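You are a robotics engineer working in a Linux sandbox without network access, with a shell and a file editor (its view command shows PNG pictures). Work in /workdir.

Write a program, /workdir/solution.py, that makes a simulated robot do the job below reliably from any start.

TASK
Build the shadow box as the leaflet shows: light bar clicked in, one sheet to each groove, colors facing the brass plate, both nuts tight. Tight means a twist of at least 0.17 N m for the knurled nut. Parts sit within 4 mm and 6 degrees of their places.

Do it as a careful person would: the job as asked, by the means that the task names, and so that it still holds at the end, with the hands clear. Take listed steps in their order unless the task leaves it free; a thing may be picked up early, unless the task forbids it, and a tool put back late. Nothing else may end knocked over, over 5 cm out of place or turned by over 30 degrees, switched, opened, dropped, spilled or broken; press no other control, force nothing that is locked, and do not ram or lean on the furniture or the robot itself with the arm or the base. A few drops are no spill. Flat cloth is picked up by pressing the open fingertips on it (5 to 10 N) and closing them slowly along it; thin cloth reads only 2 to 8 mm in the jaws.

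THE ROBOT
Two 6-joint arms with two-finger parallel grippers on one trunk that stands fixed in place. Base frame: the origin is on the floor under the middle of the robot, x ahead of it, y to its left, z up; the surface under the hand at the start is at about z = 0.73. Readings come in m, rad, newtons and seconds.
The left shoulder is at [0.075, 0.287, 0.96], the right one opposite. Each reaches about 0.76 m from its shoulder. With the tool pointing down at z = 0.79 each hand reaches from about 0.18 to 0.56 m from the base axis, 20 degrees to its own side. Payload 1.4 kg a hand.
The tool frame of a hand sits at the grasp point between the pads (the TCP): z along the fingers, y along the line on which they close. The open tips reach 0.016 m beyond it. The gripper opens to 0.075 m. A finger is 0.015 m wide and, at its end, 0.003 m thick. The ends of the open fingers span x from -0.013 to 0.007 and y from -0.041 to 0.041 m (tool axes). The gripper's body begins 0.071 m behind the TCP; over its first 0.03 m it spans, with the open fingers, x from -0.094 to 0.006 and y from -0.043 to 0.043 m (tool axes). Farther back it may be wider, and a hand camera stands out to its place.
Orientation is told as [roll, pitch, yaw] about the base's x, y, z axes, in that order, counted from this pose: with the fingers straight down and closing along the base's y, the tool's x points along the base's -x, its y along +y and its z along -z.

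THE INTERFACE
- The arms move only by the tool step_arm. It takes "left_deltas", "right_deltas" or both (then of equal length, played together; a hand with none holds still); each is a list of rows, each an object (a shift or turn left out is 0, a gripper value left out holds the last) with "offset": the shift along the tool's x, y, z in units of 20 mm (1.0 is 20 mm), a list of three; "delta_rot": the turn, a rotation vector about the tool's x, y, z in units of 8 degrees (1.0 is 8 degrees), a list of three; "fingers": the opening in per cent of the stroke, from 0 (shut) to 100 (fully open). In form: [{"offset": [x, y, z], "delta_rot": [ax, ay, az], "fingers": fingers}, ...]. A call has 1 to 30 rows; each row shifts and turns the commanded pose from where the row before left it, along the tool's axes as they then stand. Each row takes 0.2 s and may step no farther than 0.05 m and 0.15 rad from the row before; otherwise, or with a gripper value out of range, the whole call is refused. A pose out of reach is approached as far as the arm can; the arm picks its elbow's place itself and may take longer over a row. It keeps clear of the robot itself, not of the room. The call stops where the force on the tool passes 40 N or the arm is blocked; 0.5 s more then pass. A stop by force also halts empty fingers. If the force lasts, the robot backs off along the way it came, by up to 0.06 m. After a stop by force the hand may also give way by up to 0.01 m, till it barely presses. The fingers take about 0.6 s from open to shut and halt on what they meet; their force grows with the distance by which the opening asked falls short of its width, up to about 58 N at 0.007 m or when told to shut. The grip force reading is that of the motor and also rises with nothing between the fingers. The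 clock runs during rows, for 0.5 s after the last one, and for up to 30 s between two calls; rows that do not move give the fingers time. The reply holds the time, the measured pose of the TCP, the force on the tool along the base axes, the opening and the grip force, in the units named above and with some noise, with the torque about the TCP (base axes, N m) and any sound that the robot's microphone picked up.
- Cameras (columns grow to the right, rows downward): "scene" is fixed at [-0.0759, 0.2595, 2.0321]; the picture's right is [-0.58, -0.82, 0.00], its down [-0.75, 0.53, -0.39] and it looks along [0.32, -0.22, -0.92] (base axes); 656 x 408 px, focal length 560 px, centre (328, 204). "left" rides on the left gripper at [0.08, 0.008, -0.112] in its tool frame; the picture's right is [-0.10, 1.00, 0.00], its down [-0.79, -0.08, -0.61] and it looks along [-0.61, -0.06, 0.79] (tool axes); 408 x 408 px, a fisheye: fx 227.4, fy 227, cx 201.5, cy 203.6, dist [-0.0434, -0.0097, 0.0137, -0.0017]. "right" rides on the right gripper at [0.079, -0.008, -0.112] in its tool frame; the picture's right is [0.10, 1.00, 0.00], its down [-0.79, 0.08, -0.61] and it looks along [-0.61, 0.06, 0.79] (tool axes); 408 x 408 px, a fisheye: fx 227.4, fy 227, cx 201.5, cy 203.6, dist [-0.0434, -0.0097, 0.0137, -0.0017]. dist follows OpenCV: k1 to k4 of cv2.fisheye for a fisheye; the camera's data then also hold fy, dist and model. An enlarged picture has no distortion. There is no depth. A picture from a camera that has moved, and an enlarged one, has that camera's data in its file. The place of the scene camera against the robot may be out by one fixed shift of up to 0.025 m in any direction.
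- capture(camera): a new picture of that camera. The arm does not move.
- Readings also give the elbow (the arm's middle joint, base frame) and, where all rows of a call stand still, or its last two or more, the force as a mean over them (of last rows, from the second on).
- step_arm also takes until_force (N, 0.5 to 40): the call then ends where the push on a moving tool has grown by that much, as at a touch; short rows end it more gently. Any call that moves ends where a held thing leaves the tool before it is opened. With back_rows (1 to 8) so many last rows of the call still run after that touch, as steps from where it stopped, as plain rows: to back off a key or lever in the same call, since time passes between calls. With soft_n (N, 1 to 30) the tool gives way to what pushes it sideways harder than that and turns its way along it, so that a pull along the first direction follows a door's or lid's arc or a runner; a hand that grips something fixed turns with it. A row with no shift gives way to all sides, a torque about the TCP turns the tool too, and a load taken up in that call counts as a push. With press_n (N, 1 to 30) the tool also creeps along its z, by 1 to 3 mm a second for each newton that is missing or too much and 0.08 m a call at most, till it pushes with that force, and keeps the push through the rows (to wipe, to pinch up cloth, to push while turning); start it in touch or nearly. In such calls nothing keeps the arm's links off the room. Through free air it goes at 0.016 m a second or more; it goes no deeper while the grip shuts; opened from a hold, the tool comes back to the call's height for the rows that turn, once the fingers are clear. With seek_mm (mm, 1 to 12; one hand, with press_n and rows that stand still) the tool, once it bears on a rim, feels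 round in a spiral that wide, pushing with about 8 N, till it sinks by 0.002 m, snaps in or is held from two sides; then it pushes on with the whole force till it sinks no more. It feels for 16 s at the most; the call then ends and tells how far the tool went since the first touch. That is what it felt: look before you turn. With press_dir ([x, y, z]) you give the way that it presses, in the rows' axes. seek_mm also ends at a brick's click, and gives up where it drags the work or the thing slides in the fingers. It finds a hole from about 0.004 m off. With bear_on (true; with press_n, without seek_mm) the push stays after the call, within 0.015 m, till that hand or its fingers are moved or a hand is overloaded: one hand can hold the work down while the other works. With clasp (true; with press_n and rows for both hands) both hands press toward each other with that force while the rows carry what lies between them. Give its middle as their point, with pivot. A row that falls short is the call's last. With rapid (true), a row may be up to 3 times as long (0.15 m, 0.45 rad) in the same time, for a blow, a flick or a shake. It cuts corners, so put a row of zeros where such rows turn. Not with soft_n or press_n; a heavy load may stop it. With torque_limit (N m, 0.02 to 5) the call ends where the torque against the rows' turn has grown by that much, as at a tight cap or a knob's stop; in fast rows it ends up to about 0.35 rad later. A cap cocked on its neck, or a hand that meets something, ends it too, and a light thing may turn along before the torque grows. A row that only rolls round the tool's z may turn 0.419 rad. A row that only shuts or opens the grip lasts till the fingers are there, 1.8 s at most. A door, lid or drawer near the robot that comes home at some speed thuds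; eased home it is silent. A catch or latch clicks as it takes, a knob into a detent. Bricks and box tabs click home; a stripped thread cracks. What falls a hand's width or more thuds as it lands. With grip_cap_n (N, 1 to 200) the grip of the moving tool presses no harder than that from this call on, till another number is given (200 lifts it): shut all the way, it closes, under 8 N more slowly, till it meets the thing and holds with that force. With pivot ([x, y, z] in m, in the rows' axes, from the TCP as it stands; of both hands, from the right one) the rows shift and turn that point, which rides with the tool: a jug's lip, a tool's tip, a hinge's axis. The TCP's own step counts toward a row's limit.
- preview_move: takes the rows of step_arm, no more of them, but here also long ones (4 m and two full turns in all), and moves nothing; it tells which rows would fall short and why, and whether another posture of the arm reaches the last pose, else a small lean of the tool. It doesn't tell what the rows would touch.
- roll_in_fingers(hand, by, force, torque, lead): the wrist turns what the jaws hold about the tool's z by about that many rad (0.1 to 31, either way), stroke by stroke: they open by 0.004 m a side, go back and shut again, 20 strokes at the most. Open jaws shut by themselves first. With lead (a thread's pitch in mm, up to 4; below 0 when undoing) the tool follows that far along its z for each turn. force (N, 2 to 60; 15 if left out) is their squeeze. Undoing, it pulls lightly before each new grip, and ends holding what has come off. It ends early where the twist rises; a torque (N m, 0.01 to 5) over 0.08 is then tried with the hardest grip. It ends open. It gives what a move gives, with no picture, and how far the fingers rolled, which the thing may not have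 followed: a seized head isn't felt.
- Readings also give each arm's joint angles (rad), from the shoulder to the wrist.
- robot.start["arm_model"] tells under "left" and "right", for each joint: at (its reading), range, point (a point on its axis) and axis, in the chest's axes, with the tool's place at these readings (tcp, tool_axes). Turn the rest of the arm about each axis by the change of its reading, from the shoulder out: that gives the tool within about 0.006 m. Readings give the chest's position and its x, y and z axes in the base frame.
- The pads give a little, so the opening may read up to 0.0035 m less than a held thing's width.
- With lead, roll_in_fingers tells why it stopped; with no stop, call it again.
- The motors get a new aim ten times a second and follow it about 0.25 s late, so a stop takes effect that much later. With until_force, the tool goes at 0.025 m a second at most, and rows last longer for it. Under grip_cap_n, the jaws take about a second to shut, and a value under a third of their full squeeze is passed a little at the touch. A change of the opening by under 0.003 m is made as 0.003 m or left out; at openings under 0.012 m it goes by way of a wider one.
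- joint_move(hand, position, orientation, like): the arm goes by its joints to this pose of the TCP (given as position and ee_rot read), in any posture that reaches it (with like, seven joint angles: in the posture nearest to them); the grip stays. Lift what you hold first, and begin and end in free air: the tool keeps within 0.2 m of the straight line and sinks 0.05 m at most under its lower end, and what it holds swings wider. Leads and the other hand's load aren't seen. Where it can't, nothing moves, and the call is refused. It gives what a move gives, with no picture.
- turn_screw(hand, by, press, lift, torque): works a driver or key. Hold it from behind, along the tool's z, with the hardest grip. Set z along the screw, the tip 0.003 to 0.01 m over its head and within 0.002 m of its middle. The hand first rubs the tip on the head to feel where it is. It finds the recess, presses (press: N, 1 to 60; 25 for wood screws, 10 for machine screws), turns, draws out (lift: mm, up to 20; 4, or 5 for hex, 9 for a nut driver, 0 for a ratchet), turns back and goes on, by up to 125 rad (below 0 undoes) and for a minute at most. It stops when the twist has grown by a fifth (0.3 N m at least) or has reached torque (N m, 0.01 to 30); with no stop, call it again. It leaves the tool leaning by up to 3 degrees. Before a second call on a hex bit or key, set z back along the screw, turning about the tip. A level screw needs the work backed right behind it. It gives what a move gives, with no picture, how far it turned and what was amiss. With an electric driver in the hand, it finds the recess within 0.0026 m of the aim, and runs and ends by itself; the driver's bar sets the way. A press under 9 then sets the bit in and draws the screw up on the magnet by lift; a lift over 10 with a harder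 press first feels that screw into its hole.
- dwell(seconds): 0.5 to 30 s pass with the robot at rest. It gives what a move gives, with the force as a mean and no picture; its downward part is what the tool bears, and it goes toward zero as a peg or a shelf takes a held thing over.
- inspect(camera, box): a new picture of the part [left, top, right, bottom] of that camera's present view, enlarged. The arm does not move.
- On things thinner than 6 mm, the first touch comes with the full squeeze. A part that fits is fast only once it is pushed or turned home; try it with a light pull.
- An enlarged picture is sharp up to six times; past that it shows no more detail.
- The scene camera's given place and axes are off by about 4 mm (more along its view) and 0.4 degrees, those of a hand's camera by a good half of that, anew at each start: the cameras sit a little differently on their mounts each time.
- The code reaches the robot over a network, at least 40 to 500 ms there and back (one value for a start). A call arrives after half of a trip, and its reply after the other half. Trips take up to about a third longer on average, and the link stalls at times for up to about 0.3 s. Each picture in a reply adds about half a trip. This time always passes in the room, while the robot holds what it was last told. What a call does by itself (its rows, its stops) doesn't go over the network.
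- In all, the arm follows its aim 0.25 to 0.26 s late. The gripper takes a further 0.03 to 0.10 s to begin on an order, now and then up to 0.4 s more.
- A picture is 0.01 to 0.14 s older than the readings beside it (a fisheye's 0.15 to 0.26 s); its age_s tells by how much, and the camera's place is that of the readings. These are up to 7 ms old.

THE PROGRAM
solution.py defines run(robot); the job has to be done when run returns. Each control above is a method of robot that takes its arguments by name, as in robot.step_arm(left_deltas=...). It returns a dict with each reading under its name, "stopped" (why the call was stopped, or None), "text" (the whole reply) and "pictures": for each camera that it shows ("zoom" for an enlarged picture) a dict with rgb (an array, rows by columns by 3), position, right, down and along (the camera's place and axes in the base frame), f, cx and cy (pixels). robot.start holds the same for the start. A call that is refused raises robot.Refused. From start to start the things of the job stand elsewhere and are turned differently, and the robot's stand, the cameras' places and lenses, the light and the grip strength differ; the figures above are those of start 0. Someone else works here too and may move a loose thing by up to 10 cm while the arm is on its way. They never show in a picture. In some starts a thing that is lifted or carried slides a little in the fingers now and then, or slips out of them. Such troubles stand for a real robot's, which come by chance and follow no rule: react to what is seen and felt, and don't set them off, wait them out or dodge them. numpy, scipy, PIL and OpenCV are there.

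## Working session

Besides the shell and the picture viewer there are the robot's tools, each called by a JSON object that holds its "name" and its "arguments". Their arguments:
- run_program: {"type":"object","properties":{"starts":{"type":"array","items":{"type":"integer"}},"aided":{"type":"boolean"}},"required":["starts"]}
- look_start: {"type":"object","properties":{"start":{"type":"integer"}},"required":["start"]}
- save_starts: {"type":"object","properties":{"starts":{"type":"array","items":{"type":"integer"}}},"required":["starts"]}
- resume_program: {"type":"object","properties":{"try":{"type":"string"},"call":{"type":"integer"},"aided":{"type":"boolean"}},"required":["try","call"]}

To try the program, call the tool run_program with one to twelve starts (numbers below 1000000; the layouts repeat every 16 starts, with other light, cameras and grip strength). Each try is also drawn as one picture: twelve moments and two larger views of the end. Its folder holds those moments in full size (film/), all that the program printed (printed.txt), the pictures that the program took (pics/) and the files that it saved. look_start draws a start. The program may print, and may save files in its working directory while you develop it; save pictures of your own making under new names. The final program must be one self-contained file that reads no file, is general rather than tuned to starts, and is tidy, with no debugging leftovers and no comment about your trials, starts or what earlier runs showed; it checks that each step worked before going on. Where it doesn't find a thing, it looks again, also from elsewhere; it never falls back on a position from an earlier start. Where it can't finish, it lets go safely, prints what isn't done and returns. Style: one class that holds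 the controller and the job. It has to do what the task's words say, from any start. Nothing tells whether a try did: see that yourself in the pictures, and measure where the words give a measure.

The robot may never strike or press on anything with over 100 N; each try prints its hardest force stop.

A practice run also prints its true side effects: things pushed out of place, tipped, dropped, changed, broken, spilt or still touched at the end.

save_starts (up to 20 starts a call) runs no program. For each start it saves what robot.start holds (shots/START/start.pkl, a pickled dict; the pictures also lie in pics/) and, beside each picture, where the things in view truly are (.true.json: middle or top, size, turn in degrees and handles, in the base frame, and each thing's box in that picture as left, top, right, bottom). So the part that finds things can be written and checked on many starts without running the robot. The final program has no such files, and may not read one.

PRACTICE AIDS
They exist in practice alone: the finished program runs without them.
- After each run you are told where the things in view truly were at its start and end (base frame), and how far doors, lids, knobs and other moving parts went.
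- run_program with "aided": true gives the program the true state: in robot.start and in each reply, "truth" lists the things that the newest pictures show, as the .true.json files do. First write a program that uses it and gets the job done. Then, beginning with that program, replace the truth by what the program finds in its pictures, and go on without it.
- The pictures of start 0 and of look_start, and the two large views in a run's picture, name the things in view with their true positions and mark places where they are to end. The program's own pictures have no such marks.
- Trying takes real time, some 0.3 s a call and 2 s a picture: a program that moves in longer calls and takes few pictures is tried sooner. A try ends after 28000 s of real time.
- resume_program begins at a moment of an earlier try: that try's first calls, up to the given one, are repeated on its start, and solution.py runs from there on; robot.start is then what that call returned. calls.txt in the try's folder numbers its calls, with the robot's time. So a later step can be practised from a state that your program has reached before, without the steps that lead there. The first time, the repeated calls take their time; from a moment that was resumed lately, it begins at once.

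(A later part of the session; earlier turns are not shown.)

```bash
cd /workdir && cat src/e_motion.py src/f_plan.py
```

```text
    # ------------------------------------------------------------ moving

    def joints_for(self, hand, pose):
        """The readings at which the tool truly stands at this pose."""
        errors, base = self.arms[hand].errors, frame(shoulder(hand))
        plain = base @ inverse(base @ nudge(errors[BASE])) @ pose @ inverse(nudge(errors[REST]))
        joints = solve(hand, plain) - errors[ZERO]
        return joints - errors[SAG] * gravity_torques(*chain(hand, joints))

    def posture(self, hand, pose):
        """Like joints_for; at the wrist's limit the tool leans out about its tips or load's foot."""
        feet = [self.parts[name].pose[:3, 3] for name in self.load(hand)]
        pivot = frame(carry(pose, [*feet, TIP][0]))
        axis = unit(np.cross(pose[:3, 3] - shoulder(hand), Z))
        for lean in np.arange(0, 10, 0.2) * DEG:
            joints = self.joints_for(hand, pivot @ spin(axis * lean) @ inverse(pivot) @ pose)
            if joints[3] < JOINT_HIGH[3] - 0.035:
                break
        if joint_room(joints) < -0.1:
            raise Setback(f"the {hand} arm does not reach there")
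        return joints

    def reaches(self, hand, pose, room):
        return joint_room(self.joints_for(hand, pose)) > room

    def rows_to(self, hand, aim):
        arm = self.arms[hand]
        step = twist_of(inverse(arm.aim) @ aim)
        count = int(max(np.linalg.norm(step[:3]) / 0.049, np.linalg.norm(step[3:]) / 0.148)) + 1
        arm.aim = aim
        return [{"offset": list(turn(-step[3:] * k / count) @ step[:3] / count / 0.02),
                 "delta_rot": list(step[3:] / count / (8 * DEG))} for k in range(count)]

    def play(self, hand, path, free=True, push=0 * Z, **limits):
        """Passes through joint readings, one a row, leading the soft joints by what they lag."""
        arm, rows = self.arms[hand], []
        start = arm.joints
        pushes = np.linspace(arm.push, push, min(len(path), 3) + 1)[1:]
        if free:
            arm.wish, arm.way = start, np.zeros(6)
        for count, joints in enumerate([*path, path[-1]]):
            arm.way, arm.wish = (arm.way + (joints - arm.wish) / 0.002).clip(-1, 1), joints
            arm.push = pushes[min(count, len(pushes) - 1)]
            give = screws(hand, joints)[:3].T @ arm.push / STIFFNESS
            aim = joints + lag_terms(hand, joints, arm.way, arm.anchor) @ arm.lag + give
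            rows += self.rows_to(hand, chain(hand, aim.clip(JOINT_LOW - 0.05, JOINT_HIGH - 0.005))[2])
        for k in range(0, len(rows), 30):
            self.note(self.robot.step_arm(**{hand + "_deltas": rows[k:k + 30]}, **limits))
            if self.reply["stopped"] or "out of reach" in self.reply["text"]:
                self.lose_aim(hand)
                raise Setback(f"the {hand} arm has stopped: {self.reply['stopped'] or 'out of reach'}")
        if free:
            if np.linalg.norm((chain(hand, arm.wish)[2] - arm.read)[:3, 3]) > 12 * MM:
                if np.linalg.norm(arm.force) > 8:
                    raise Setback(f"something holds the {hand} arm back")
                arm.trust += np.diag(LAG_SPREAD ** 2)
            self.learn_lag(hand, np.linalg.norm(arm.joints - start))

    def lose_aim(self, hand):
        """The robot has cut a move short, and aims the arm at about where it stands."""
        arm = self.arms[hand]
        self.stand(arm)
        self.unlearn(hand, OFFSET, 0.0, LAG_SPREAD[OFFSET] * np.repeat([2, 4], 3))
        if not self.reply["stopped"]:
            lag = lag_terms(hand, arm.joints, arm.way, arm.anchor) @ arm.lag
            arm.aim = chain(hand, arm.joints + lag)[2]

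    @staticmethod
    def stand(arm):
        arm.aim, arm.anchor, arm.wish = arm.read, arm.read[:3, 3], arm.joints
        arm.way, arm.push = np.zeros(6), np.zeros(3)

    def unlearn(self, hand, terms, value, doubt):
        arm, terms = self.arms[hand], np.arange(len(LAG_SPREAD))[terms]
        arm.lag[terms] = value
        arm.trust[terms] = arm.trust[:, terms] = 0
        arm.trust[terms, terms] = doubt ** 2

    def learn_lag(self, hand, way_gone):
        """Each joint that has just slid shows how far it lags."""
        arm = self.arms[hand]
        moved = np.eye(len(arm.lag))
        moved[OFFSET, OFFSET] = adjoint(frame(arm.anchor - arm.read[:3, 3]))
        arm.lag, arm.trust, arm.anchor = moved @ arm.lag, moved @ arm.trust @ moved.T, arm.read[:3, 3]
        slid = abs(arm.way) == 1
        terms = lag_terms(hand, arm.joints, arm.way, arm.anchor)[slid]
        surprise = (solve(hand, arm.aim) - arm.joints)[slid] - terms @ arm.lag
        scatter = terms[:, OFFSET] * AIM_SCATTER
        arm.trust += np.diag(LAG_DRIFT ** 2) * (0.2 + min(way_gone / 0.3, 2))
        expected = terms @ arm.trust @ terms.T + scatter @ scatter.T + np.eye(slid.sum()) * 0.0012 ** 2
        expected *= max(1, surprise @ np.linalg.solve(expected, surprise) / 15)
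        gain = np.linalg.solve(expected, terms @ arm.trust).T
        arm.lag += gain @ surprise
        arm.trust -= gain @ terms @ arm.trust

    def glide(self, hand, *poses, pace=0.012, free=True, **options):
        """Moves the tool along straight lines; in contact it goes on from where it was told to be."""
        arm, path = self.arms[hand], []
        last = self.true_tool(hand, arm.joints if free else arm.wish)[0]
        for pose in poses:
            step = twist_of(inverse(last) @ pose)
            length = max(np.linalg.norm(step[:3]), 0.25 * np.linalg.norm(step[3:]), 1e-6)
            shares = np.linspace(0, 1, int(length / pace) + 2)[1:]
            if free and pose is poses[-1]:
                easing = 1 - np.array([6, 3, 1.2, 0.3]) * MM / length
                shares = np.union1d(shares, easing[easing > 1 - shares[0]])
            path += [self.posture(hand, between(last, pose, share)) for share in shares]
            last = pose
        self.play(hand, path, free, **options)

    def swing(self, hand, *postures, pace=0.1):
        """Moves by the joints, starting and ending each leg gently."""
        path = [self.arms[hand].joints]
        for goal in postures:
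            count = int(np.linalg.norm(goal - path[-1]) / pace) + 3
            speeds = np.minimum(np.minimum(np.arange(count) + 1, count - np.arange(count)), 3)
            path += list(path[-1] + np.outer(np.cumsum(speeds) / speeds.sum(), goal - path[-1]))
        self.play(hand, path[1:])

    def grip(self, hand, gap, **options):
        rows = [{"fingers": float(np.clip(gap / 0.075 * 100, 0, 100))}]
        self.note(self.robot.step_arm(**{hand + "_deltas": rows}, **options))
        return self.arms[hand].gap

    # ------------------------------------------------------------ keeping clear

    def things(self):
        """The shapes of both hands and of all parts."""
        forms = {hand: hand_shape(round(arm.gap / MM)) for hand, arm in self.arms.items()}
        forms.update({name: part.form for name, part in self.parts.items()
                      if not self.missing & {name, part.parent}})
        return forms

    def load(self, bearer):
        """The parts that a hand or a part is known to bear."""
        return [name for name, part in self.parts.items()
                if part.parent == bearer and name not in self.missing]

    def gauge(self, hand, gap=None, ignore=(), laden=True):
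        """A function that tells how much room the arm has, beyond its doubt, at some readings."""
        other, load = OTHER[hand], self.load(hand)
        links = arm_points(other, self.arms[other].joints)
        unseen = [[(0, -2, 0), (2, 2, TABLE + 0.18)]] * bool(self.missing & set(BASES))
        fixed = np.array([*self.furniture.values(), *unseen, *zip(links - 0.05, links + 0.05)])
        world = [(np.eye(4), fixed)]
        for name, form in self.things().items():
            if name not in (hand, *load, *ignore):
                world.append((inverse(self.where(name)), form.boxes + np.c_[both(0.02 * (name == other))].T))
        body = [hand_shape(round((self.arms[hand].gap if gap is None else gap) / MM)).skin]
        body += [carry(self.parts[name].pose, self.parts[name].form.skin) for name in load if laden]
        body = np.vstack(body)
        margins = np.r_[0.5 * MM + 0.04 * np.linalg.norm(body - TIP, axis=1), np.full(len(links), 0.045)]

        def clearance(joints):
            points = np.vstack([carry(self.true_tool(hand, joints)[0], body), arm_points(hand, joints)])
            upper_arm = np.linspace(shoulder(hand) - 0.04 * Z, chain(hand, joints)[0][2], 6)
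            least = min(0.03, cdist(points[:len(body):5], upper_arm).min() - 0.06)
            for back, boxes in world:
                own = carry(back, points)
                near = outside(own, boxes[:, 0].min(0), boxes[:, 1].max(0)) < margins + least
                if near.any():
                    gaps = outside(own[near, None], boxes[:, 0], boxes[:, 1]).min(1)
                    least = min(least, (gaps - margins[near]).min())
            return least
        return clearance

    def best_pose(self, hand, options, gap=None, ignore=(), spare=0.0):
        """Of options (cost, poses to be reached), the number of the one with the most room."""
        clearance = self.gauge(hand, gap, ignore, laden=False)
        postures = [[self.joints_for(hand, pose) for pose in poses] for _, poses in options]
        costs = [cost + strain(joints) for (cost, _), joints in zip(options, postures)]
        best, least = None, np.inf
        for number in np.argsort(costs):
            cost = costs[number]
            for joints in postures[number]:
                if cost < least:
                    cost += np.exp((spare - clearance(joints)) / (2 * MM))
            if cost < least:
                best, least = number, cost
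        return best, least

    def route(self, hand, goal):
        """Postures that lead to the goal through free air, from a lazily checked road map."""
        start, clearance = self.arms[hand].joints, self.gauge(hand)
        ends = [(chain(hand, joints)[2], clearance(joints)) for joints in (start, goal)]

        def free(joints):
            tool = chain(hand, joints)[2]
            needs = [room + 0.15 * np.linalg.norm(tool[:3, 3] - pose[:3, 3]) for pose, room in ends]
            return clearance(joints) > min(12 * MM, *needs) - 1.5 * MM

        nodes, checked = [start, goal], {}
        for count in (0, 20, 60, 200):
            for share in self.rng.uniform(-0.4, 1.4, count).clip(0, 1):
                pose = chain(hand, start + share * (goal - start))[2]
                pose[:3, 3] += Z * self.rng.uniform(0, 0.16) + self.rng.normal(size=3) * self.rng.uniform(0, 0.08)
                joints = solve(hand, pose).clip(JOINT_LOW + 0.05, JOINT_HIGH - 0.05)
                if free(joints):
                    nodes.append(joints)
            lengths = np.linalg.norm(np.array(nodes)[:, None] - nodes, axis=2) + 0.05
            for _ in range(3 * count + 1):
                for (a, b), passable in checked.items():
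                    lengths[a, b] *= passable
                before = dijkstra(lengths, indices=1, return_predecessors=True)[1]
                if before[0] < 0:
                    break
                way = [0]
                while way[-1] != 1:
                    way.append(before[way[-1]])
                for a, b in zip(way, way[1:]):
                    if (a, b) not in checked:
                        steps = np.linspace(nodes[a], nodes[b], int(lengths[a, b] / 0.035) + 2)
                        checked[a, b] = checked[b, a] = all(map(free, self.rng.permutation(steps)))
                    if not checked[a, b]:
                        break
                else:
                    return [nodes[k] for k in way[1:]]
        raise Setback(f"the {hand} arm finds no free way")

    def come_clear(self, hand):
        """Draws a hand that is in among things straight up, as far as it needs and reaches."""
        clearance, start = self.gauge(hand), self.where(hand)
        for height in np.arange(0, 0.16, 0.01):
            joints = self.posture(hand, lifted(start, height))
            if clearance(joints) > 0 or joint_room(joints) < 0.03:
                break
        if height > 0:
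            self.glide(hand, lifted(start, height))

    def travel(self, hand, pose):
        goal = self.posture(hand, pose).clip(JOINT_LOW + 0.02, JOINT_HIGH - 0.02)
        if self.gauge(hand)(goal) < -0.02:
            raise Setback(f"something is in the {hand} arm's way")
        if abs(goal - self.arms[hand].joints).max() > 0.03:
            self.come_clear(hand)
            self.swing(hand, *self.route(hand, goal))

    def park(self, hand):
        side = HANDS[hand]
        self.travel(hand, frame((0.21, 0.44 * side, 1.02), pointing(40 * DEG * side, 10 * DEG)))

    def stand_back(self, hand):
        with suppress(Setback):
            self.park(hand)

    def park_both(self):
        for hand in HANDS:
            self.park(hand)

    def watch(self, hand, points, yaws):
        """Sets a free hand's camera to see some points, facing one of these ways if it can."""
        arm, options = self.arms[hand], []
        self.grip(hand, 0.075)
        for (rank, yaw), tilt, distance in product(enumerate(yaws), (0, 15, 30, 45), (0.23, 0.29, 0.36)):
            target = arm.mount[:3, 3] + distance * turn(-Y * 22 * DEG) @ Z
            pose = frame(points.mean(0), pointing(yaw * DEG, tilt * DEG)) @ frame(-target)
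            if self.reaches(hand, pose, 0):
                eye = carry(pose, arm.mount[:3, 3])
                hidden = np.mean(behind_trunk(points, eye) | ~self.in_sight(points, eye, hand))
                options.append((5 * hidden + 0.1 * rank + 4 * distance - tilt / 100, [pose]))
        for _ in range(min(4, len(options))):
            number, cost = self.best_pose(hand, options, spare=0.015)
            with suppress(Setback):
                if cost < 8:
                    self.travel(hand, options.pop(number)[1][0])
                    return True
        return False
```

```bash
cd /workdir && cat src/g_find.py src/i_seat.py
```

```text
    # ------------------------------------------------------------ finding

    def likely_poses(self, picture, form, rest, middle, reach):
        """Poses of a resting shape within reach of a point that suit a picture, best first."""
        step, back = 1.5 * MM, inverse(self.camera(picture["hand"])[0])
        marks, courses, spots, halo = template(form, rest)
        span, rim = int(reach / step), int(np.linalg.norm(marks, axis=1).max() / step) + 8
        grid = (np.moveaxis(np.indices([2 * (span + rim) + 1] * 2), 0, -1) - span - rim) * step

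        @lru_cache(maxsize=None)
        def layers(height):
            points = np.dstack([grid, np.full(grid.shape[:2], height * MM)]) + middle
            pixels = project(picture, carry(back, points))
            view, shown = pick(picture["smooth"], pixels), in_picture(picture, pixels, 4)
            colour = likeness(view, form.colour) if form.colour else 0
            return [layer * shown for layer in (*edge_fields(view), colour)]

        def mean(points, yaw, kinds=repeat(8)):
            cells = np.round(points @ turn(Z * yaw)[:2].T / step).astype(int) + rim
            return sum(layers(round(z / MM))[kind][i:i + 2 * span:2, j:j + 2 * span:2] / len(points)
                       for (i, j), z, kind in zip(cells, points[:, 2], kinds))

        yaws = np.arange(0, 360, 4) * DEG
        scores = np.array([mean(marks, yaw, np.round((courses + yaw) / np.pi * 8).astype(int) % 8)
                           + mean(spots, yaw) - 0.6 * np.max([mean(side, yaw) for side in halo], 0)
                           for yaw in yaws])
        while True:
            k, i, j = np.unravel_index(scores.argmax(), scores.shape)
            yield spot(*middle + np.array([2 * i - span, 2 * j - span, 0]) * step, yaws[k]) @ rest
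            alike = abs(np.sin(yaws - yaws[k])) * rim * step < 0.04
            scores[alike, max(i - 5, 0):i + 6, max(j - 5, 0):j + 6] = -1

    def suppose(self, hand, name, pose):
        """Enters a part where a hand's camera shows it, so that it shares that camera's error."""
        doubt = spread(12 if self.parts[name].form is BAR else 4, 4, 0.3, yaw=2.5)
        self.put(name, pose, spread(7, 7, 6, 5, 5, 5) if name in self.strayed else doubt)
        camera, slopes = self.camera(hand)
        ray, flow = (pose - camera)[:3, 3], adjoint(frame(-pose[:3, 3])) @ slopes
        mixing, index = np.eye(len(self.covariance)), self.parts[name].index
        own = mixing[index:index + 6]
        own += np.vstack([flow[:3] - np.outer(ray / ray[2], flow[2]), np.outer(Z, flow[5])])
        own[:] = adjoint(frame(rotation=pose[:3, :3].T)) @ own
        self.covariance = mixing @ self.covariance @ mixing.T

    def either_way(self, hand, name, pose):
        """The better fit of a part to a close-up: at this pose, or turned half round.

        A sheet's outline is the same either way, so it is taken to face the robot as before.
        """
        self.suppose(hand, name, pose)
        points = self.outline(name, 0.02)
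        picture, middle, fits = self.photo(hand, points), frame((points.min(0) + points.max(0)) / 2), []
        for way in (0, np.pi):
            self.suppose(hand, name, middle @ spot(yaw=way) @ inverse(middle) @ pose)
            if name not in SHEETS or self.where(name)[1, 0] < 0:
                fits.append(self.match(picture, self.woodwork(name)))
        return max(fits, key=lambda fit: fit.evidence)

    def woodwork(self, base, *but):
        """A part with the wooden parts that it bears."""
        return [base] + [name for name in self.load(base)
                         if self.parts[name].form.colour == WALNUT and name not in but]

    def ground(self, name, point):
        """The height of the broad top that a part would stand on at a point, and whose it is."""
        tops = [(TABLE, None)]
        for other, form in self.things().items():
            if name not in BASES and other != name and other in (*BASES, "lid"):
                pose, (low, high) = self.where(other), form.boxes[0]
                if outside(carry(inverse(pose), point)[:2], low[:2], high[:2]) < 0:
                    tops.append((pose[2, 3] + high[2], other))
        return max(tops, key=lambda top: top[0])

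    def taken(self, points, *but):
        """Tells for each point if some other thing is there."""
        return np.any([outside(carry(inverse(self.where(name)), points), *box) < 3 * MM
                       for name, form in self.things().items() if name not in but
                       for box in form.boxes], axis=0)

    def pick_out(self, hand, name, last, reach):
        """Searches a hand's view for a part about its last pose; returns the best fit."""
        form, middle = self.parts[name].form, np.r_[last[:2, 3], self.ground(name, last[:3, 3])[0]]
        picture = self.photo(hand, None if name in BASES else middle + reach * COMPASS)
        guesses = zip(*[self.likely_poses(picture, form, rest, middle, reach) for rest in form.rests])
        settled, fits = lifted(last, middle[2] - carry(last, form.corners)[:, 2].min()), []
        leaning = [lifted(settled, 0.017) @ spin(form.along * angle * DEG)
                   for angle in (-33, 33, -55, 55) if name not in (*BASES, *LOOSE)]
        for poses in islice(linked([[settled, *leaning]], guesses), 9):
            for pose in poses:
                centre = carry(pose, form.boxes[0].mean(0))
                rise = self.ground(name, centre)[0] - middle[2]
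                if name in BASES or not self.taken(centre + rise * Z, name):
                    fits.append(self.either_way(hand, name, lifted(pose, rise)))
            if any(fit.likeness > SURE for fit in fits):
                break
        return max(fits, key=lambda fit: fit.likeness, default=None)

    def hover(self, hand, point, yaw=90, back=0.03):
        """Holds a hand's camera high over a point, as near as the arm gets."""
        self.park(OTHER[hand])
        self.grip(hand, 0)
        for share, height, tilt in product(np.linspace(0, 0.6, 16), (1.0, 0.96), (-8, 2)):
            axes = pointing(-yaw * DEG * HANDS[hand], tilt * DEG)
            place = np.maximum(point + back * axes[:, 0], (0.25, -1, height))
            pose = frame(place + share * (shoulder(hand) + 0.2 * X - place) * (1, 1, 0), axes)
            if self.reaches(hand, pose, 0.1):
                return self.travel(hand, pose)
        raise Setback(f"the {hand} arm does not reach there")

    def find(self, hand, name):
        """Looks down on a part's last place from several sides, ever more widely."""
        last, pose, parent = self.where(name), self.parts[name].pose, self.parts[name].parent
        for yaw, back, reach in ((90, 0.03, 0.16), (40, 0.03, 0.18), (90, 0.11, 0.26), (0, 0.05, 0.26)):
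            with suppress(Setback):
                self.hover(hand, last[:3, 3], yaw, back)
            self.missing.discard(name)
            fit = self.pick_out(hand, name, last, reach)
            if fit and fit.likeness > LIKELY:
                self.adopt(fit)
                bearer = self.ground(name, self.outline(name).mean(0))[1]
                if bearer in TRAYS.values():
                    tilt = 2 if name in self.strayed else 0.02
                    self.attach(name, bearer, spread(1.5, 1.5, 0.3 + tilt, tilt, tilt, 1))
                self.toppled -= {name}
                self.toppled |= {name} if self.where(name)[2, 2] < 0.97 else set()
                return
            self.put(name, pose, spread(), parent)
            self.missing.add(name)
        raise Setback(f"the {name} is not to be found")

    def find_front(self, hand, name):
        """Looks at a long side of a part, which shows which way it faces."""
        pose, form = self.where(name), self.parts[name].form
        along, (low, high) = pose[:3, :3] @ form.along, form.boxes[0]
        across, yaw = np.cross(Z, along) @ pose[:3, :3], np.arctan2(along[1], along[0]) / DEG
        spots = [(low + high) / 2 + (high - low) * (a * form.along + b * across)
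                 for a in (-0.2, 0, 0.2) for b in both(0.52)]
        if not self.watch(hand, carry(pose, spots), np.c_[fan(yaw - 90, 60), fan(yaw + 90, 60)].ravel()):
            raise Setback(f"the front of the {name} is not to be seen", name)
        self.adopt(self.either_way(hand, name, pose))

    def find_trays(self):
        for hand, tray in TRAYS.items():
            if tray in self.missing:
                self.find(hand, tray)
                for name in LOOSE:
                    if name in self.missing and self.parts[name].parent == tray:
                        with suppress(Setback):
                            self.find(hand, name)

    def nearer_hand(self, name):
        """The hand that is nearer to a part, a free one first."""
        y = self.where(name)[1, 3]
        return min(HANDS, key=lambda hand: len(self.load(hand)) - HANDS[hand] * y)

    def find_plinth(self):
        if "plinth" in self.missing:
            hand = self.nearer_hand("plinth")
            self.find(hand, "plinth")
            self.find_front(hand, "plinth")
            self.park(hand)

    def calibrate(self, hand):
        """Shows a hand the plinth from two sides, which tells how its arm errs."""
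        views = 0
        for yaw in (90, 20, 55, 0):
            self.hover(hand, self.where("plinth")[:3, 3], yaw)
            fits = [self.match(self.photo(hand, self.outline("plinth", margin)), ["plinth"])
                    for margin in (0.05, 0.03, 0.01)]
            fit = max(fits, key=lambda fit: fit.likeness)
            if fit.likeness > LIKELY:
                self.adopt(fit)
            views += self.look(hand, "plinth")
            if views == 2:
                return
        raise Setback(f"the {hand} camera does not see the plinth", "plinth")

    def survey(self):
        """Finds all things, first the plinth, whose clear edges show best how the arms err."""
        for hand in HANDS:
            self.sight_fingers(hand)
            self.park(hand)
        self.find("right", "plinth")
        self.calibrate("right")
        self.calibrate("left")
        self.find_trays()
        x, y, _ = self.middle = np.mean([self.where(tray)[:3, 3] for tray in TRAYS.values()], 0)
        self.furniture["leaflet"] = [(x + 0.225, y - 0.3, 0), (x + 0.5, y + 0.3, 1.0)]
        self.park_both()
        self.find_front(self.nearer_hand("plinth"), "plinth")

    def begin(self, name, hand=None):
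        """Finds what is missing of the things that a step needs, and parks the other hand."""
        self.find_trays()
        self.find_plinth()
        if name in self.missing:
            self.find(self.nearer_hand(name), name)
        if hand:
            self.park(OTHER[hand])

    def sort_sheets(self, hand):
        """Tells the sheets in a tray apart by their colours."""
        names, misfits = RACKED[hand], []
        self.watch(hand, np.vstack([carry(self.where(name), SHEET_BORDER) for name in names]), fan(0, 45))
        for name in names:
            picture = self.photo(hand, self.outline(name))
            self.see(picture, name)
            camera, points = self.camera(hand)[0], carry(self.where(name), SHEET_BORDER)
            pixels = project(picture, carry(inverse(camera), points))
            shown = self.in_sight(points, camera[:3, 3]) & in_picture(picture, pixels)
            colours = pick(picture["smooth"], pixels[None])[0]
            misfits.append([-likeness(colours, SHEETS[other])[shown].sum() for other in names])
        order = linear_sum_assignment(misfits)[1]
        self.parts.update(zip([names[k] for k in order], [self.parts[name] for name in names]))

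    # ------------------------------------------------------------ setting in

    def foot(self, name):
        corners = self.parts[name].form.corners
        return corners[corners[:, 2] < MM]

    def off_place(self, name, place):
        """How far a part's foot is beside and above its place on the plinth."""
        foot = self.foot(name)
        shifts = carry(inverse(self.where("plinth") @ place) @ self.where(name), foot) - foot
        return np.linalg.norm(shifts[:, :2], axis=1).max(), shifts[:, 2].mean()

    def over(self, name, place, height=0.0):
        """The tool's pose that holds a part over its place on the plinth."""
        return lifted(self.where("plinth") @ place, height) @ inverse(self.parts[name].pose)

    def sight(self, name, stray, views=2):
        """Measures a part against the plinth; of two cameras, the first has the better view."""
        self.loosen("plinth", spread(1, 1, yaw=0.5))
        middle = carry(self.where(name), self.foot(name)).mean(0)
        about = np.vstack([self.outline(name), middle + 0.06 * np.vstack([COMPASS, Z, -Z])])
        strays, seen = [(name, stray), ("plinth", spread(6, 6, yaw=3))], 0
        for camera in self.cameras * 2:
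            if seen < min(views, len(self.cameras)):
                seen += self.look(camera, name, *self.woodwork("plinth", name), about=about,
                                  strays=strays * (camera == self.cameras[0]))
        if not seen:
            raise Setback(f"the {name} is not seen over its place", name, "plinth")

    def sight_load(self, name):
        if not self.holds(self.parts[name].parent, name):
            raise Setback(f"the {name} has slipped from the fingers", name)
        self.loosen(name, spread(0.5, 0.2, 0.5, 0.4, 0.7, 0.3))
        self.sight(name, spread(7, 0.2, 5, 0.5, 4, 3))

    def post_cameras(self, hand, name, place, yaws):
        """Lets the other hand watch a part's foot at a place, if it can face one of the yaws."""
        foot = carry(self.where("plinth") @ place, self.foot(name))
        spots = np.vstack(np.linspace(foot, foot.mean(0), 4)[:3])
        watching = len(yaws) and self.watch(OTHER[hand], spots, yaws)
        self.cameras = [OTHER[hand], hand] if watching else [hand]

    def bring(self, hand, name, place, rim, yaws=()):
        """Carries a part over its place, and measures it there."""
        poses = [self.over(name, place, rim + height * MM) for height in (35, 30, 25, 20, 15)]
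        self.travel(hand, next((p for p in poses if self.reaches(hand, p, 0.06)), poses[-1]))
        self.post_cameras(hand, name, lifted(place, rim + 8 * MM), yaws)
        self.sight_load(name)

    def dab(self, hand, name, place, rim, toe):
        """Tries a part on an opening; a toe goes in first and is drawn to its end of the slot."""
        def tipped(angle, inset, depth):
            tilt = frame(toe - inset * MM * unit(toe)) @ spin(np.cross(Z, unit(toe)) * angle * DEG)
            return lifted(place, rim - depth * MM) @ tilt @ frame(-toe)

        self.glide(hand, self.over(name, tipped(2, 1.5, -3)))
        if self.off_place(name, tipped(2, 1.5, -3))[0] < 1.8 * MM:
            moves = (2, 1.5, 3), (2, -1.5, 3.5), (1, -1.5, 4), (0, 0, 7)
            self.glide(hand, *[self.over(name, tipped(*move)) for move in moves], pace=2 * MM,
                       free=False)
        beside, above = self.off_place(name, place)
        return beside < 8 * MM and above < max(rim - 4.5 * MM, 2.5 * MM)

    def sink(self, hand, name, place, height):
        """Lowers a part to a height over its place, and tells if it has got there."""
        self.glide(hand, self.over(name, place, height), pace=6 * MM, free=False)
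        return self.off_place(name, place)[1] < height + 5 * MM

    def enter(self, hand, name, place, rim, toe=0 * Z, stages=()):
        """Works a part into an opening, whose rim it meets at this height, and on down by stages."""
        for attempt in range(24):
            if attempt % 3 == 0:
                self.glide(hand, self.over(name, place, rim + 8 * MM))
                self.sight_load(name)
            if self.dab(hand, name, place, rim, toe * (-1) ** (attempt // 6)):
                if all(self.sink(hand, name, place, height * MM) for height in stages):
                    return
        raise Setback(f"the {name} does not go in")

    def press(self, hand, name, place, force):
        """Pushes a part down on its place and returns how high above it the part stays."""
        self.sink(hand, name, place, 0)
        self.play(hand, [self.arms[hand].wish] * 3, free=False, push=-force * Z)
        return self.off_place(name, place)[1]

    def stir(self, hand, name, place):
        """Lowers a part, and leads it round ever more widely while it is caught on a ledge."""
        home = self.over(name, place, -1.5 * MM)
        for radius in (0, 3, 6, 9, 12):
            circle = [spot(x * MM, y * MM) @ home for x, y, _ in ring(0, 0, 0, radius, 8) if radius]
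            self.glide(hand, *circle, home, pace=6 * MM, free=False)
            if self.off_place(name, place)[1] < 2.5 * MM:
                break

    def confirm(self, name, place, aside, height):
        beside, above = self.off_place(name, place)
        if beside > aside or above > height:
            raise Setback(f"the {name} is not in its place")

    def let_go(self, hand, name, place, gap, doubt):
        self.relax(hand)
        self.put(name, place, doubt, "plinth")
        self.grip(hand, gap)
        self.unlearn(hand, WEIGHT, 0.0, 0.3)
        self.rise(hand, 0.04)

    def leave(self, hand, name, place, gap, doubt):
        """Lets go of a part that is home, and sees that it stays there."""
        self.let_go(hand, name, place, gap, doubt)
        self.sight(name, spread(3, 3, 5, 1, 2, 1), views=1)
        self.confirm(name, place, 4 * MM, 2.5 * MM)
        self.put(name, place, doubt, "plinth")
        self.stand_back(OTHER[hand])

    def set_down(self, hand, name, place, gap):
        """Stands a part where the other hand reaches it."""
        self.bring(hand, name, place, 0)
        self.glide(hand, self.over(name, place, 5 * MM))
        self.glide(hand, self.over(name, place, -4 * MM), pace=2 * MM, free=False)
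        self.let_go(hand, name, place, gap, spread(2, 2, yaw=2))
        self.park(hand)
```

```bash
cd /workdir && cat src/j_steps.py src/k_main.py; cat dev/build.sh dev/devjob.py dev/e22.py
```

```text
    # ------------------------------------------------------------ the leaflet's steps

    def fit_bar(self):
        def plans(_):
            return [(tilt / 50 + abs(x) / 500, pinch((x, 0, 7), yaw, tilt * DEG),
                     spot(0, 35 * MM, 22 * MM, way)) for x, yaw, tilt, way
                    in product((-20, 0, 20), (0, np.pi), (0, 10, 20), (0, np.pi))]

        name = "light bar"
        self.begin(name)
        if self.parts[name].parent == "wood tray":
            self.fetch_tray("right", 0)
        lying = [spin(-X * np.pi / 2) @ pinch((x, -9, -2.8), yaw, tilt * DEG)
                 for tilt in (0, 10) for x in both(35) for yaw in (0, np.pi)]
        hand, place = self.take(name, "right", plans, 16 * MM, 0.04, lying)
        self.bring(hand, name, place, 4.5 * MM, fan(45, 30) * HANDS[hand])
        self.enter(hand, name, place, 4.5 * MM)
        for force in (8, 14, 20, 26, 32):
            self.press(hand, name, place, force)
            if "heard: snap" in self.reply["text"]:
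                self.let_go(hand, name, place, 14 * MM, spread(0.3, 0.3, 1))
                return self.stand_back(OTHER[hand])
        raise Setback("the light bar has not clicked")

    def take_to(self, hand, name, plans, gap, height, makeshift):
        """Gets a part into one given hand; the other may have to stand it on the box first."""
        first, place = self.take(name, hand, plans, gap, height, makeshift)
        if first == hand:
            return place
        self.set_down(first, name, place, gap)
        return self.take(name, hand, plans, gap, height)[1]

    def fit_side(self, hand):
        def plans(taker):
            slot = spot(-78.25 * MM * side, 0, 8 * MM, np.pi / 2 * (1 - side))
            halts = [spot(x * MM * side, y * MM, 26 * MM, side * np.pi / 2)
                     for x, y in ((0, 0), (0, -30), (15, -40))]
            return [(abs(tilt) / 40 + k / 10,
                     pinch((0, 21 * HANDS[taker], 110), 90 * DEG * HANDS[taker], tilt * DEG), place)
                    for tilt in (-10, 0, 10, 20, 30)
                    for k, place in enumerate([slot] if taker == hand else halts)]

        name, side = hand + " side", HANDS[hand]
        place = self.take_to(hand, name, plans, 26 * MM, 0.05, edge_pinches(50, 132, np.pi / 2))
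        self.bring(hand, name, place, 18 * MM, fan(60, 60) * side)
        self.enter(hand, name, place, 18 * MM, -50 * MM * side * Y, [4])
        for force in (4, 10, 20):
            if self.press(hand, name, place, force) < 1.5 * MM:
                break
        self.sight_load(name)
        self.confirm(name, place, 10 * MM, 8 * MM)
        self.leave(hand, name, place, 21 * MM, spread(0.3, 0.3, 0.3, 0.1, 0.12, 0.2))

    def sort_trays(self):
        for hand, nearest in (("left", 0.345), ("right", 0)):
            self.begin(TRAYS[hand], hand)
            self.fetch_tray(hand, nearest)
            self.sort_sheets(hand)

    def fit_sheet(self, name):
        def plans(taker):
            yaw = np.pi / 2 * (1 - HANDS[taker])
            return [(abs(x) / 500 + tilt / 200, pinch((x, 0, 100), yaw, tilt * DEG), place)
                    for x in (-30, -15, 0, 15, 30) for tilt in range(0, 41, 5)]

        place = spot(0, (3 - list(SHEETS).index(name)) * 14 * MM, 26 * MM)
        hand, _ = self.take(name, "left", plans, 20 * MM, 0.122, edge_pinches(76.4, 112))
        self.bring(hand, name, place, 114 * MM, np.r_[fan(35, 30), fan(130, 15)] * HANDS[hand])
        self.enter(hand, name, place, 114 * MM, stages=[98, 75, 1])
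        self.sight_load(name)
        self.confirm(name, place, 10 * MM, 8 * MM)
        self.leave(hand, name, place, 7 * MM, spread(2, 0.5, 0.5, 0.3, 0.3, 0.3))

    def fit_lid(self):
        """A lid that is on the rods already is not lifted again, as it would jam on them."""
        def plans(_):
            ways = [np.pi * round(heading(self.parts[name].pose) / np.pi)] if threaded else (0, np.pi)
            return [(abs(yaw % 180 - 90) / -300 + tilt / 30, pinch((0, 0, 21), yaw * DEG, tilt * DEG),
                     spot(z=140 * MM, yaw=way))
                    for yaw in range(0, 360, 15) for tilt in (0, 10) for way in ways]

        name, threaded = "lid", self.parts["lid"].parent == "plinth"
        hand, place = self.take(name, "right", plans, 36 * MM, 0 if threaded else 0.05)
        if threaded:
            self.post_cameras(hand, name, place, fan(60, 60) * HANDS[hand])
        else:
            self.bring(hand, name, place, 27 * MM, fan(60, 60) * HANDS[hand])
            self.enter(hand, name, place, 27 * MM, stages=[12])
        self.stir(hand, name, place)
        self.leave(hand, name, place, 34 * MM, spread(0.5, 0.5, 0.3, 0.2, 0.2, 0.3))

    def start_nut(self, hand):
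        """Slips a nut over a rod, down to where the thread begins."""
        def plans(taker):
            here, plinth = heading(self.where(name)), heading(self.where("plinth"))
            targets = [(-99, 0)] if taker == hand else [(-35, -35), (0, -42)]
            lasts = (-45, -30, -60) if taker == hand else (60, 45, 75, 90)
            return [(0.1 * k + tilt / 20, pinch((0, 0, 3 + tilt / 10), first * DEG - here, tilt * DEG),
                     spot(x * MM * side, y * MM, LID_TOP, (last * side - first) * DEG + here - plinth))
                    for first in range(-90, 91, 15) for tilt in (0, 25)
                    for k, last in enumerate(lasts) for x, y in targets]

        name, side = NUTS[hand], HANDS[hand]
        rolled = [spot(z=7.5 * MM, yaw=a * DEG) @ spin(X * np.pi / 2) @ pinch(0 * Z, yaw * DEG)
                  for a in range(0, 360, 15) for yaw in range(0, 360, 90)]
        place = self.take_to(hand, name, plans, 32 * MM, 0.04, rolled)
        self.bring(hand, name, place, 15 * MM)
        self.enter(hand, name, place, 15 * MM)
        if self.press(hand, name, place, 0) < 2.5 * MM:
            self.parts[name].pose = self.parts[name].pose @ spot(z=14 * MM) @ spin(X * np.pi)
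            self.toppled.add(name)
            raise Setback(f"the {name} passes the thread, so it is upside down")
        self.relax(hand)
        self.put(name, lifted(place, 6 * MM), spread(0.3, 0.3, 0.6), "plinth")
        self.grip(hand, 38 * MM)

    def round_nut(self, name, yaw):
        return frame(self.where(name)[:3, 3]) @ pinch((0, 0, 4), yaw)

    def facing(self, hand):
        """The hand's turn about the upright, counted so that it does not jump within its range."""
        middle = -HANDS[hand] * 45 * DEG
        return middle + wrap(heading(self.where(hand) @ frame(rotation=DOWN)) - middle)

    def sweep(self, hand, name):
        """The hand's turns, clockwise, for the longest stroke that it can make on a nut."""
        yaws = np.arange(105, -106, -7.5) * DEG - HANDS[hand] * 45 * DEG
        fine = [self.reaches(hand, self.round_nut(name, yaw), 0.06) for yaw in yaws]
        return max(np.split(yaws, np.flatnonzero(np.diff(fine)) + 1)[not fine[0]::2], key=len)

    def wind_back(self, hand, name, yaw):
        """Turns the open hand round a nut for a new stroke; returns the nut's height over the lid."""
        now = self.facing(hand)
        turns = np.linspace(now, yaw, int(abs(yaw - now) / 0.135) + 2)[1:]
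        self.glide(hand, *[self.round_nut(name, a) for a in turns], pace=0.05)
        self.sight_nut(hand, name)
        self.glide(hand, self.round_nut(name, yaw))
        return self.parts[name].pose[2, 3] - LID_TOP

    def sight_nut(self, hand, name):
        """Measures a nut on its rod, if it can be against the box."""
        self.loosen("plinth", spread(1.5, 1.5, yaw=1))
        self.loosen(name, spread(z=0.25))
        picture = self.photo(hand, carry(self.where(name), 5 * NUT.corners))
        if not any(self.see(picture, name, *others, strays=[("plinth", spread(6, 6, yaw=3))])
                   for others in (self.woodwork("plinth"), [])):
            raise Setback(f"the {name} is not seen on its rod", "plinth")

    def twist(self, hand, name):
        """Turns a nut on in small steps, and tells if it takes the twist that is asked for."""
        proofs = 0
        for yaw in self.facing(hand) - np.arange(1, 26) * 3 * DEG:
            pose = self.round_nut(name, yaw)
            if proofs == 3 or not self.reaches(hand, pose, 0.02):
                break
            self.glide(hand, pose, pace=0.05, free=False, push=-BEARING * Z)
            proofs += self.reply[hand + "_torque"][2] > TIGHT + WRIST_FRICTION
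        return proofs >= 2

    def stroke(self, hand, name, yaws, seating):
        """Turns a nut on, near its seat bearing down to keep the box still; returns angle and tightness."""
        self.grip(hand, 0)
        start, tight = self.facing(hand), False
        if self.holds(hand, name):
            try:
                self.play(hand, [self.arms[hand].wish] * 3, free=False, push=-BEARING * Z * seating)
                self.glide(hand, *[self.round_nut(name, yaw) for yaw in yaws], pace=0.05,
                           free=False, push=self.arms[hand].push, torque_limit=1.5 * TIGHT)
            except Setback:
                tight = seating and self.holds(hand, name) and self.twist(hand, name)
        angle = start - self.facing(hand)
        self.relax(hand)
        self.grip(hand, 38 * MM)
        self.parts[name].pose = lifted(self.parts[name].pose, -angle / (2 * np.pi) * PITCH)
        return angle, tight

    def screw(self, hand, slack=-np.inf):
        """Turns a nut till it is tight or stands a given slack over the lid; returns the angle."""
        name, total = NUTS[hand], 0
        self.begin(name, hand)
        yaws = self.sweep(hand, name)
        if np.linalg.norm((self.where(hand) - self.round_nut(name, 0))[:3, 3]) > 8 * MM:
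            self.grip(hand, 38 * MM)
            self.travel(hand, lifted(self.round_nut(name, yaws[0]), 0.025))
            self.sight_nut(hand, name)
        for _ in range(int(70 / (yaws[0] - yaws[-1]))):
            height = self.wind_back(hand, name, yaws[0])
            angle, done = (0, True) if height < slack else self.stroke(hand, name, yaws, height < 3 * MM)
            total += angle
            if done:
                self.rise(hand, 0.03)
                return total
        raise Setback(f"the {name} does not come tight")

    def tighten_nuts(self):
        """Goes from nut to nut, as one may ease the other, till one is found tight as it stands."""
        for count, hand in enumerate([*HANDS] * 4):
            if self.screw(hand) < 65 * DEG and count >= 2:
                return
        raise Setback("the nuts do not stay tight")

    # ------------------------------------------------------------ the whole job

    def steps(self):
        return [("find the parts", self.survey),
                ("turn the plinth", self.face_plinth),
                ("click in the light bar", self.fit_bar),
                *[(f"set in the {hand} side", partial(self.fit_side, hand)) for hand in ("right", "left")],
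                ("tell the sheets apart", self.sort_trays),
                *[(f"slide in the {name}", partial(self.fit_sheet, name)) for name in SHEETS],
                ("put on the lid", self.fit_lid),
                ("start the right nut", partial(self.start_nut, "right")),
                ("run down the right nut", partial(self.screw, "right", 2 * MM)),
                ("start the left nut", partial(self.start_nut, "left")),
                ("tighten the nuts", self.tighten_nuts),
                ("put the trays back", self.return_trays)]

    def recover(self, lost):
        """Draws the hands clear after a setback, and notes what has to be looked for again."""
        for hand in HANDS:
            self.relax(hand)
            for name in self.load(hand):
                if not self.holds(hand, name):
                    self.attach(name, None, spread())
                    lost += (name,)
            with suppress(Setback):
                self.come_clear(hand)
        for name in lost:
            parent = self.parts[name].parent
            if parent in BASES:
                self.missing.add(parent)
            if parent is None or (parent in BASES and "plinth" not in lost
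                                  and name in (*LOOSE, *self.strayed)):
                self.missing.add(name)
            if name not in BASES:
                self.strayed.add(name)

    def attempt(self, step):
        """Tries a step a few times, and tells if it has worked."""
        lost = None
        for _ in range(5):
            try:
                if lost is not None:
                    self.recover(lost)
                step()
                return True
            except Setback as setback:
                print(f"Setback: {setback}.")
                lost = setback.lost
        return False

    def give_up(self, hand):
        """Sets a load down where it was taken from, and moves the hand out of the way."""
        arm = self.arms[hand]
        for name in self.load(hand):
            with suppress(Setback):
                self.travel(hand, lifted(arm.origin, 0.04))
                self.glide(hand, arm.origin, pace=4 * MM, free=False)
            self.attach(name, None, spread())
        self.grip(hand, arm.gap + 0.012)
        self.stand_back(hand)

    def run(self):
        steps = self.steps()
        while steps and self.attempt(steps[0][1]):
            steps.pop(0)
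        if steps:
            for hand in HANDS:
                self.give_up(hand)
            print("Not done: " + ", ".join(title for title, _ in steps) + ".")
        else:
            print("The shadow box is built.")


def run(robot):
    ShadowBoxJob(robot).run()
#!/bin/bash
# usage: dev/build.sh 'python line or file' [run_startN call] -> solution.py
cd /workdir; cat src/[a-y]_*.py dev/dbg.py dev/devjob.py > solution.py
if [ -f "$1" ]; then cat "$1" >> solution.py; else echo "$1" >> solution.py; fi
if [ -n "$2" ]; then python3 -c "
import base64,zlib,glob
f=glob.glob('runs/$2/ck_$3.pkl')[0]
print('CK=%r'%base64.b64encode(zlib.compress(open(f,'rb').read())).decode())" >> solution.py; fi
python3 -m py_compile solution.py && echo built

import pickle, time, traceback, base64, zlib, re
LOG = open('log.txt', 'w'); REC = open('rec.pkl', 'wb')
def say(*a): print(*a, file=LOG, flush=True)
class Counted:
    fuse = None
    def __init__(self, robot, n=0): self.r = robot; self.n = n; self.start = robot.start; self.Refused = robot.Refused; self.t = 0; self.truth = []; self.known = {}; self.watch(robot.start)
    def watch(self, r):
        if not r.get('truth'): return
        self.truth = r['truth']; T = {}
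        for t in r['truth']: T.setdefault(t['name'], []).append(np.r_[np.array(t['centre']) / MM, t.get('yaw', 0), t.get('tilt', 0)])
        for n, ps in T.items():
            old = self.known.setdefault(n, [])
            for p in ps:
                if not any(np.linalg.norm((p - q)[:3]) < 6 and abs(p - q)[4] < 4 for q in old[-40:] if len(ps) > 1 or 'nut' in n or 'side' in n or q is old[-1]):
                    if old: say('   truth#%d %s %s' % (self.n, n, np.round(p).astype(int)))
                    old.append(p)
    def __getattr__(self, name):
        f = getattr(self.r, name)
        def call(**k):
            self.n += 1
            key = self.fuse and self.fuse[0] + '_deltas'
            if name == 'step_arm' and key in k and 'offset' in k[key][0]:
                rows = k[key]
                if self.fuse[1] < len(rows):
                    i, w = self.fuse[1:]; self.fuse = None; rows = rows[:i + 3][:28]; rows[min(i, len(rows) - 1)]['fingers'] = w
                    r = f(**{key: rows + [{}, {}]}); self.n += 1; r = f(**{key: [{'fingers': 0}]}); self.t = r['t']; say('   #%d DROPPED' % self.n)
                    return dict(r, text='out of reach')
                self.fuse[1] -= len(rows)
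            r = f(**k); self.t = r.get('t', self.t)
            extra = [l for l in r['text'].split('\n') if l.strip() and not re.match(r'(t:|left_|right_|chest|left joints|right joints|picture|camera|stops so far)', l)]
            if name not in ('inspect', 'capture') and extra: say('   #%d %s: %s' % (self.n, name, ' | '.join(extra)[:600]))
            self.watch(r)
            return r
        return call
class Dev(ShadowBoxJob):
    missing = set(); done = 0; aims = None; tag = 'start'; shots = 0
    def __init__(self, robot, ck=None):
        if ck is None: super().__init__(Counted(robot)); return
        d = pickle.loads(zlib.decompress(base64.b64decode(ck)))
        self.robot = Counted(robot, d.pop('calls')); self.__dict__.update(d); self.shots = 0
        for n, p in self.parts.items(): p.form = form_of(n)
        for a in self.arms.values(): a.push = getattr(a, 'push', 0 * Z); a.anchor = getattr(a, 'anchor', a.read[:3, 3])
        self.note(robot.start) if 'left_position' in robot.start else None
    def check(self, tag):
        d = {k: v for k, v in self.__dict__.items() if k not in ('robot', 'parts', 'reply', 'lenses')}
        d['parts'] = {n: SimpleNamespace(**{**vars(p), 'form': None}) for n, p in self.parts.items()}
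        d['lenses'] = {n: dict(l, rgb=np.zeros(l['rgb'].shape[:2], bool)) for n, l in self.lenses.items()}
        d['calls'] = self.robot.n
        pickle.dump(d, open('ck_%d.pkl' % self.robot.n, 'wb')); say('== %s: checkpoint %d t=%.0f cpu=%.0f' % (tag, self.robot.n, self.robot.t, time.process_time()))
    def steps(self):
        def wrapped(title, step):
            def f():
                self.tag = title.split(' the ')[-1]; self.aims = None
                try: step()
                except Setback as e: say('!! %s: %s @%s' % (self.tag, e, '>'.join(l.name for l in traceback.extract_tb(e.__traceback__)[1:]))); self.peek(); raise
                self.done += 1; self.peek(False); self.check(title)
            return f
        return [(t, wrapped(t, s)) for t, s in super().steps()][self.done:STOP]
    def take_over(self, hand, name, *a):
        super().take_over(hand, name, *a)
        if DROPS.get(name): k = DROPS[name].pop(0); self.robot.fuse = k and [hand, k, (self.arms[hand].gap + .006) / .075 * 100]
    def peek(self, tell=True):
        if PEEK:
            self.robot.capture(camera='scene'); T = true_poses(self.robot.truth); out = []
            for n in self.things().keys() - HANDS.keys():
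                ps = T.get(n) or T.get(n.split()[-1])
                if ps:
                    d = min((p - self.where(n) for p in ps), key=lambda d: np.linalg.norm(d[:3, 3]))[:3, 3] / MM
                    if np.linalg.norm(d) > 14: out.append('%s %s' % (n, np.round(d)))
            if out and tell: say('   ?? model off:', *out)
    def recover(self, lost):
        self.check('before recovery %s' % (lost,)); self.aims = None
        try: super().recover(lost)
        except Setback as e: say('!! recovery: %s' % e); raise
    def develop(self, hand, picture):
        self.shots += 1
        pickle.dump(dict(number=self.shots - 1, cam=hand, pic=dict(picture, rgb=cv2.imencode('.png', picture['rgb'])[1]), tag=self.tag, r={k: v for k, v in self.reply.items() if k not in ('pictures', 'text', 'truth')}, truth=self.robot.truth, call=self.robot.n, state=self.snapshot()), REC); REC.flush()
        return dict(super().develop(hand, picture), number=self.shots - 1)
    def match(self, picture, names):
        f = super().match(picture, names); f.number = picture['number']; f.names = names; self.tried.append(f)
        pickle.dump(dict(fit=picture['number'], names=names, q=f.quality, px=f.marks.pixels if f.count else None, hits=f.marks.hits if f.count else None), REC)
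        return f
    tried = []
    def pick_out(self, hand, name, *a):
        Dev.tried = []; r = super().pick_out(hand, name, *a); p = r.start[1][name] @ nudge(r.change[self.parts[name].index:][:6]) if r else np.eye(4)
        say(' pick[%d] %s %s %s' % (r.number if r else -1, hand, name, 'at %s %.0f' % (np.round(p[:3, 3] / MM), heading(p) / DEG) if r and r.likeness > LIKELY else 'NONE'), ' '.join('%.2f' % max(f.likeness, g.likeness) for f, g in zip(self.tried[::2], self.tried[1::2])), *['ev %.0f/%.0f' % (f.evidence, g.evidence) for f, g in zip(self.tried[::2], self.tried[1::2]) if r is f or r is g]); return r
    def find_front(self, hand, name):
        super().find_front(hand, name); say(' front[%d] %s %s' % (self.shots - 1, name, heading(self.where(name)) // DEG), *['%.0f/%.2f' % (f.evidence, f.likeness) for f in self.tried[-2:]])
    def see(self, picture, *names, **k):
        h = picture['hand']; before = {n: inverse(self.where(h)) @ self.where(n) for n in names[:2]}; Dev.tried = []
        r = super().see(picture, *names, **k); f = max(self.tried, key=lambda f: f.quality)
        say(' see[%d] %s q%s n%d s%.1f%s' % (picture['number'], h, '/'.join('%.2f' % f.quality for f in self.tried), f.count, f.surprise, '' if r else ' FAIL'),
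            '; '.join('%s %s' % (n, show(inverse(before[n]) @ inverse(self.where(h)) @ self.where(n))) for n in before), ' '.join('%.2f/%d' % (f.marks.hits[f.marks.part == k].sum() / max(1, (f.marks.part == k).sum()), (f.marks.part == k).sum()) for k in range(len(names))) if f.count and len(names) > 1 else '')
        if self.aims and r: say('      rel', show(inverse(self.where('plinth') @ self.aims[1]) @ self.where(self.aims[0])))
        return r
    def bring(self, hand, name, place, *a): self.aims = name, place; super().bring(hand, name, place, *a)
    def off_place(self, name, place): say('   off', name, show(inverse(self.where('plinth') @ place) @ self.where(name))); return super().off_place(name, place)
    def sort_sheets(self, hand):
        super().sort_sheets(hand); say(' sorted', [(n, round(self.parts[n].pose[1, 3] / MM)) for n in RACKED[hand]])
    def stroke(self, hand, name, yaws, *a):
        r = super().stroke(hand, name, yaws, *a); say(' stroke', name, round((yaws[0] - yaws[-1]) / DEG), 'turned %.0f' % (r[0] / DEG), r[1], 'h %.1f' % (self.parts[name].pose[2, 3] / MM - 152), [(t['centre'][2], t['yaw']) for t in self.robot.truth if 'nut' in t['name'] or 'lid' in t['name']]); return r
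    def watch(self, hand, *a):
        r = super().watch(hand, *a); say(' watch', hand, r, round(heading(self.where(hand) @ frame(rotation=DOWN)) / DEG)); return r
    def grip(self, hand, gap, **k):
        g = super().grip(hand, gap, **k); say(' grip %s %.1f -> %.1f (%.0f N)' % (hand, gap / MM, g / MM, self.reply[hand + '_grip_force'])); return g
    def play(self, hand, path, *a, **k):
        try: super().play(hand, path, *a, **k)
        finally:
            arm = self.arms[hand]
            say(' move#%d %s rows %d at %s lag %s F %s Tz %.2f gap %.1f' % (self.robot.n, hand, len(path), np.round(self.where(hand)[:3, 3] / MM).astype(int), np.round(self.err(hand, self.true_tool(hand, arm.wish)[0]), 1), arm.force, self.reply[hand + '_torque'][2], arm.gap / MM))
    def snapshot(self):
        return dict(mount={h: a.mount for h, a in self.arms.items()}, cov=self.covariance.astype(np.float32), errors={h: a.errors.copy() for h, a in self.arms.items()},
            parts={n: (p.index, p.pose.copy(), p.parent) for n, p in self.parts.items()}, furniture=self.furniture, missing=set(self.missing))
    def err(self, hand, pose):
        a = self.where(hand); return np.r_[(a[:3, 3] - pose[:3, 3]) / MM, twist_of(a @ inverse(pose))[3:] / DEG]
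def P(p, yaw=0, tilt=0, lean=0): return frame(p, pointing(yaw * DEG, tilt * DEG, lean * DEG))
CK = None; STOP = None; DROPS = {}; PEEK = True
def body(j): j.run()
def run(robot):
    j = Dev(robot, CK)
    try: body(j)
    except Exception: tb = traceback.format_exc().split('\n'); say('!! ERROR', ' '.join([l.split()[-1] for l in tb if 'File' in l] + tb[-2:])); print(tb[-2]); j.check('fail')
    REC.flush(); say('end t=%.0f' % j.robot.t)
def body(j):
    steps = dict(j.steps()); rng = np.random.default_rng(int(abs(j.robot.start['left_position'][0]) * 1e6))
    for t in ['find the parts', 'turn the plinth']: assert j.attempt(steps[t])
    for t, name, lo, hi in [('click in the light bar', 'light bar', 8, 16), ('set in the right side', 'right side', 7, 15), ('set in the left side', 'left side', 7, 15)]:
        k = int(rng.integers(lo, hi)); DROPS[name] = [k]; ok = j.attempt(steps[t]); print(name, k, ok)
        if not ok:
            for h in HANDS: j.give_up(h)
    j.park_both(); j.robot.capture(camera='scene')
```

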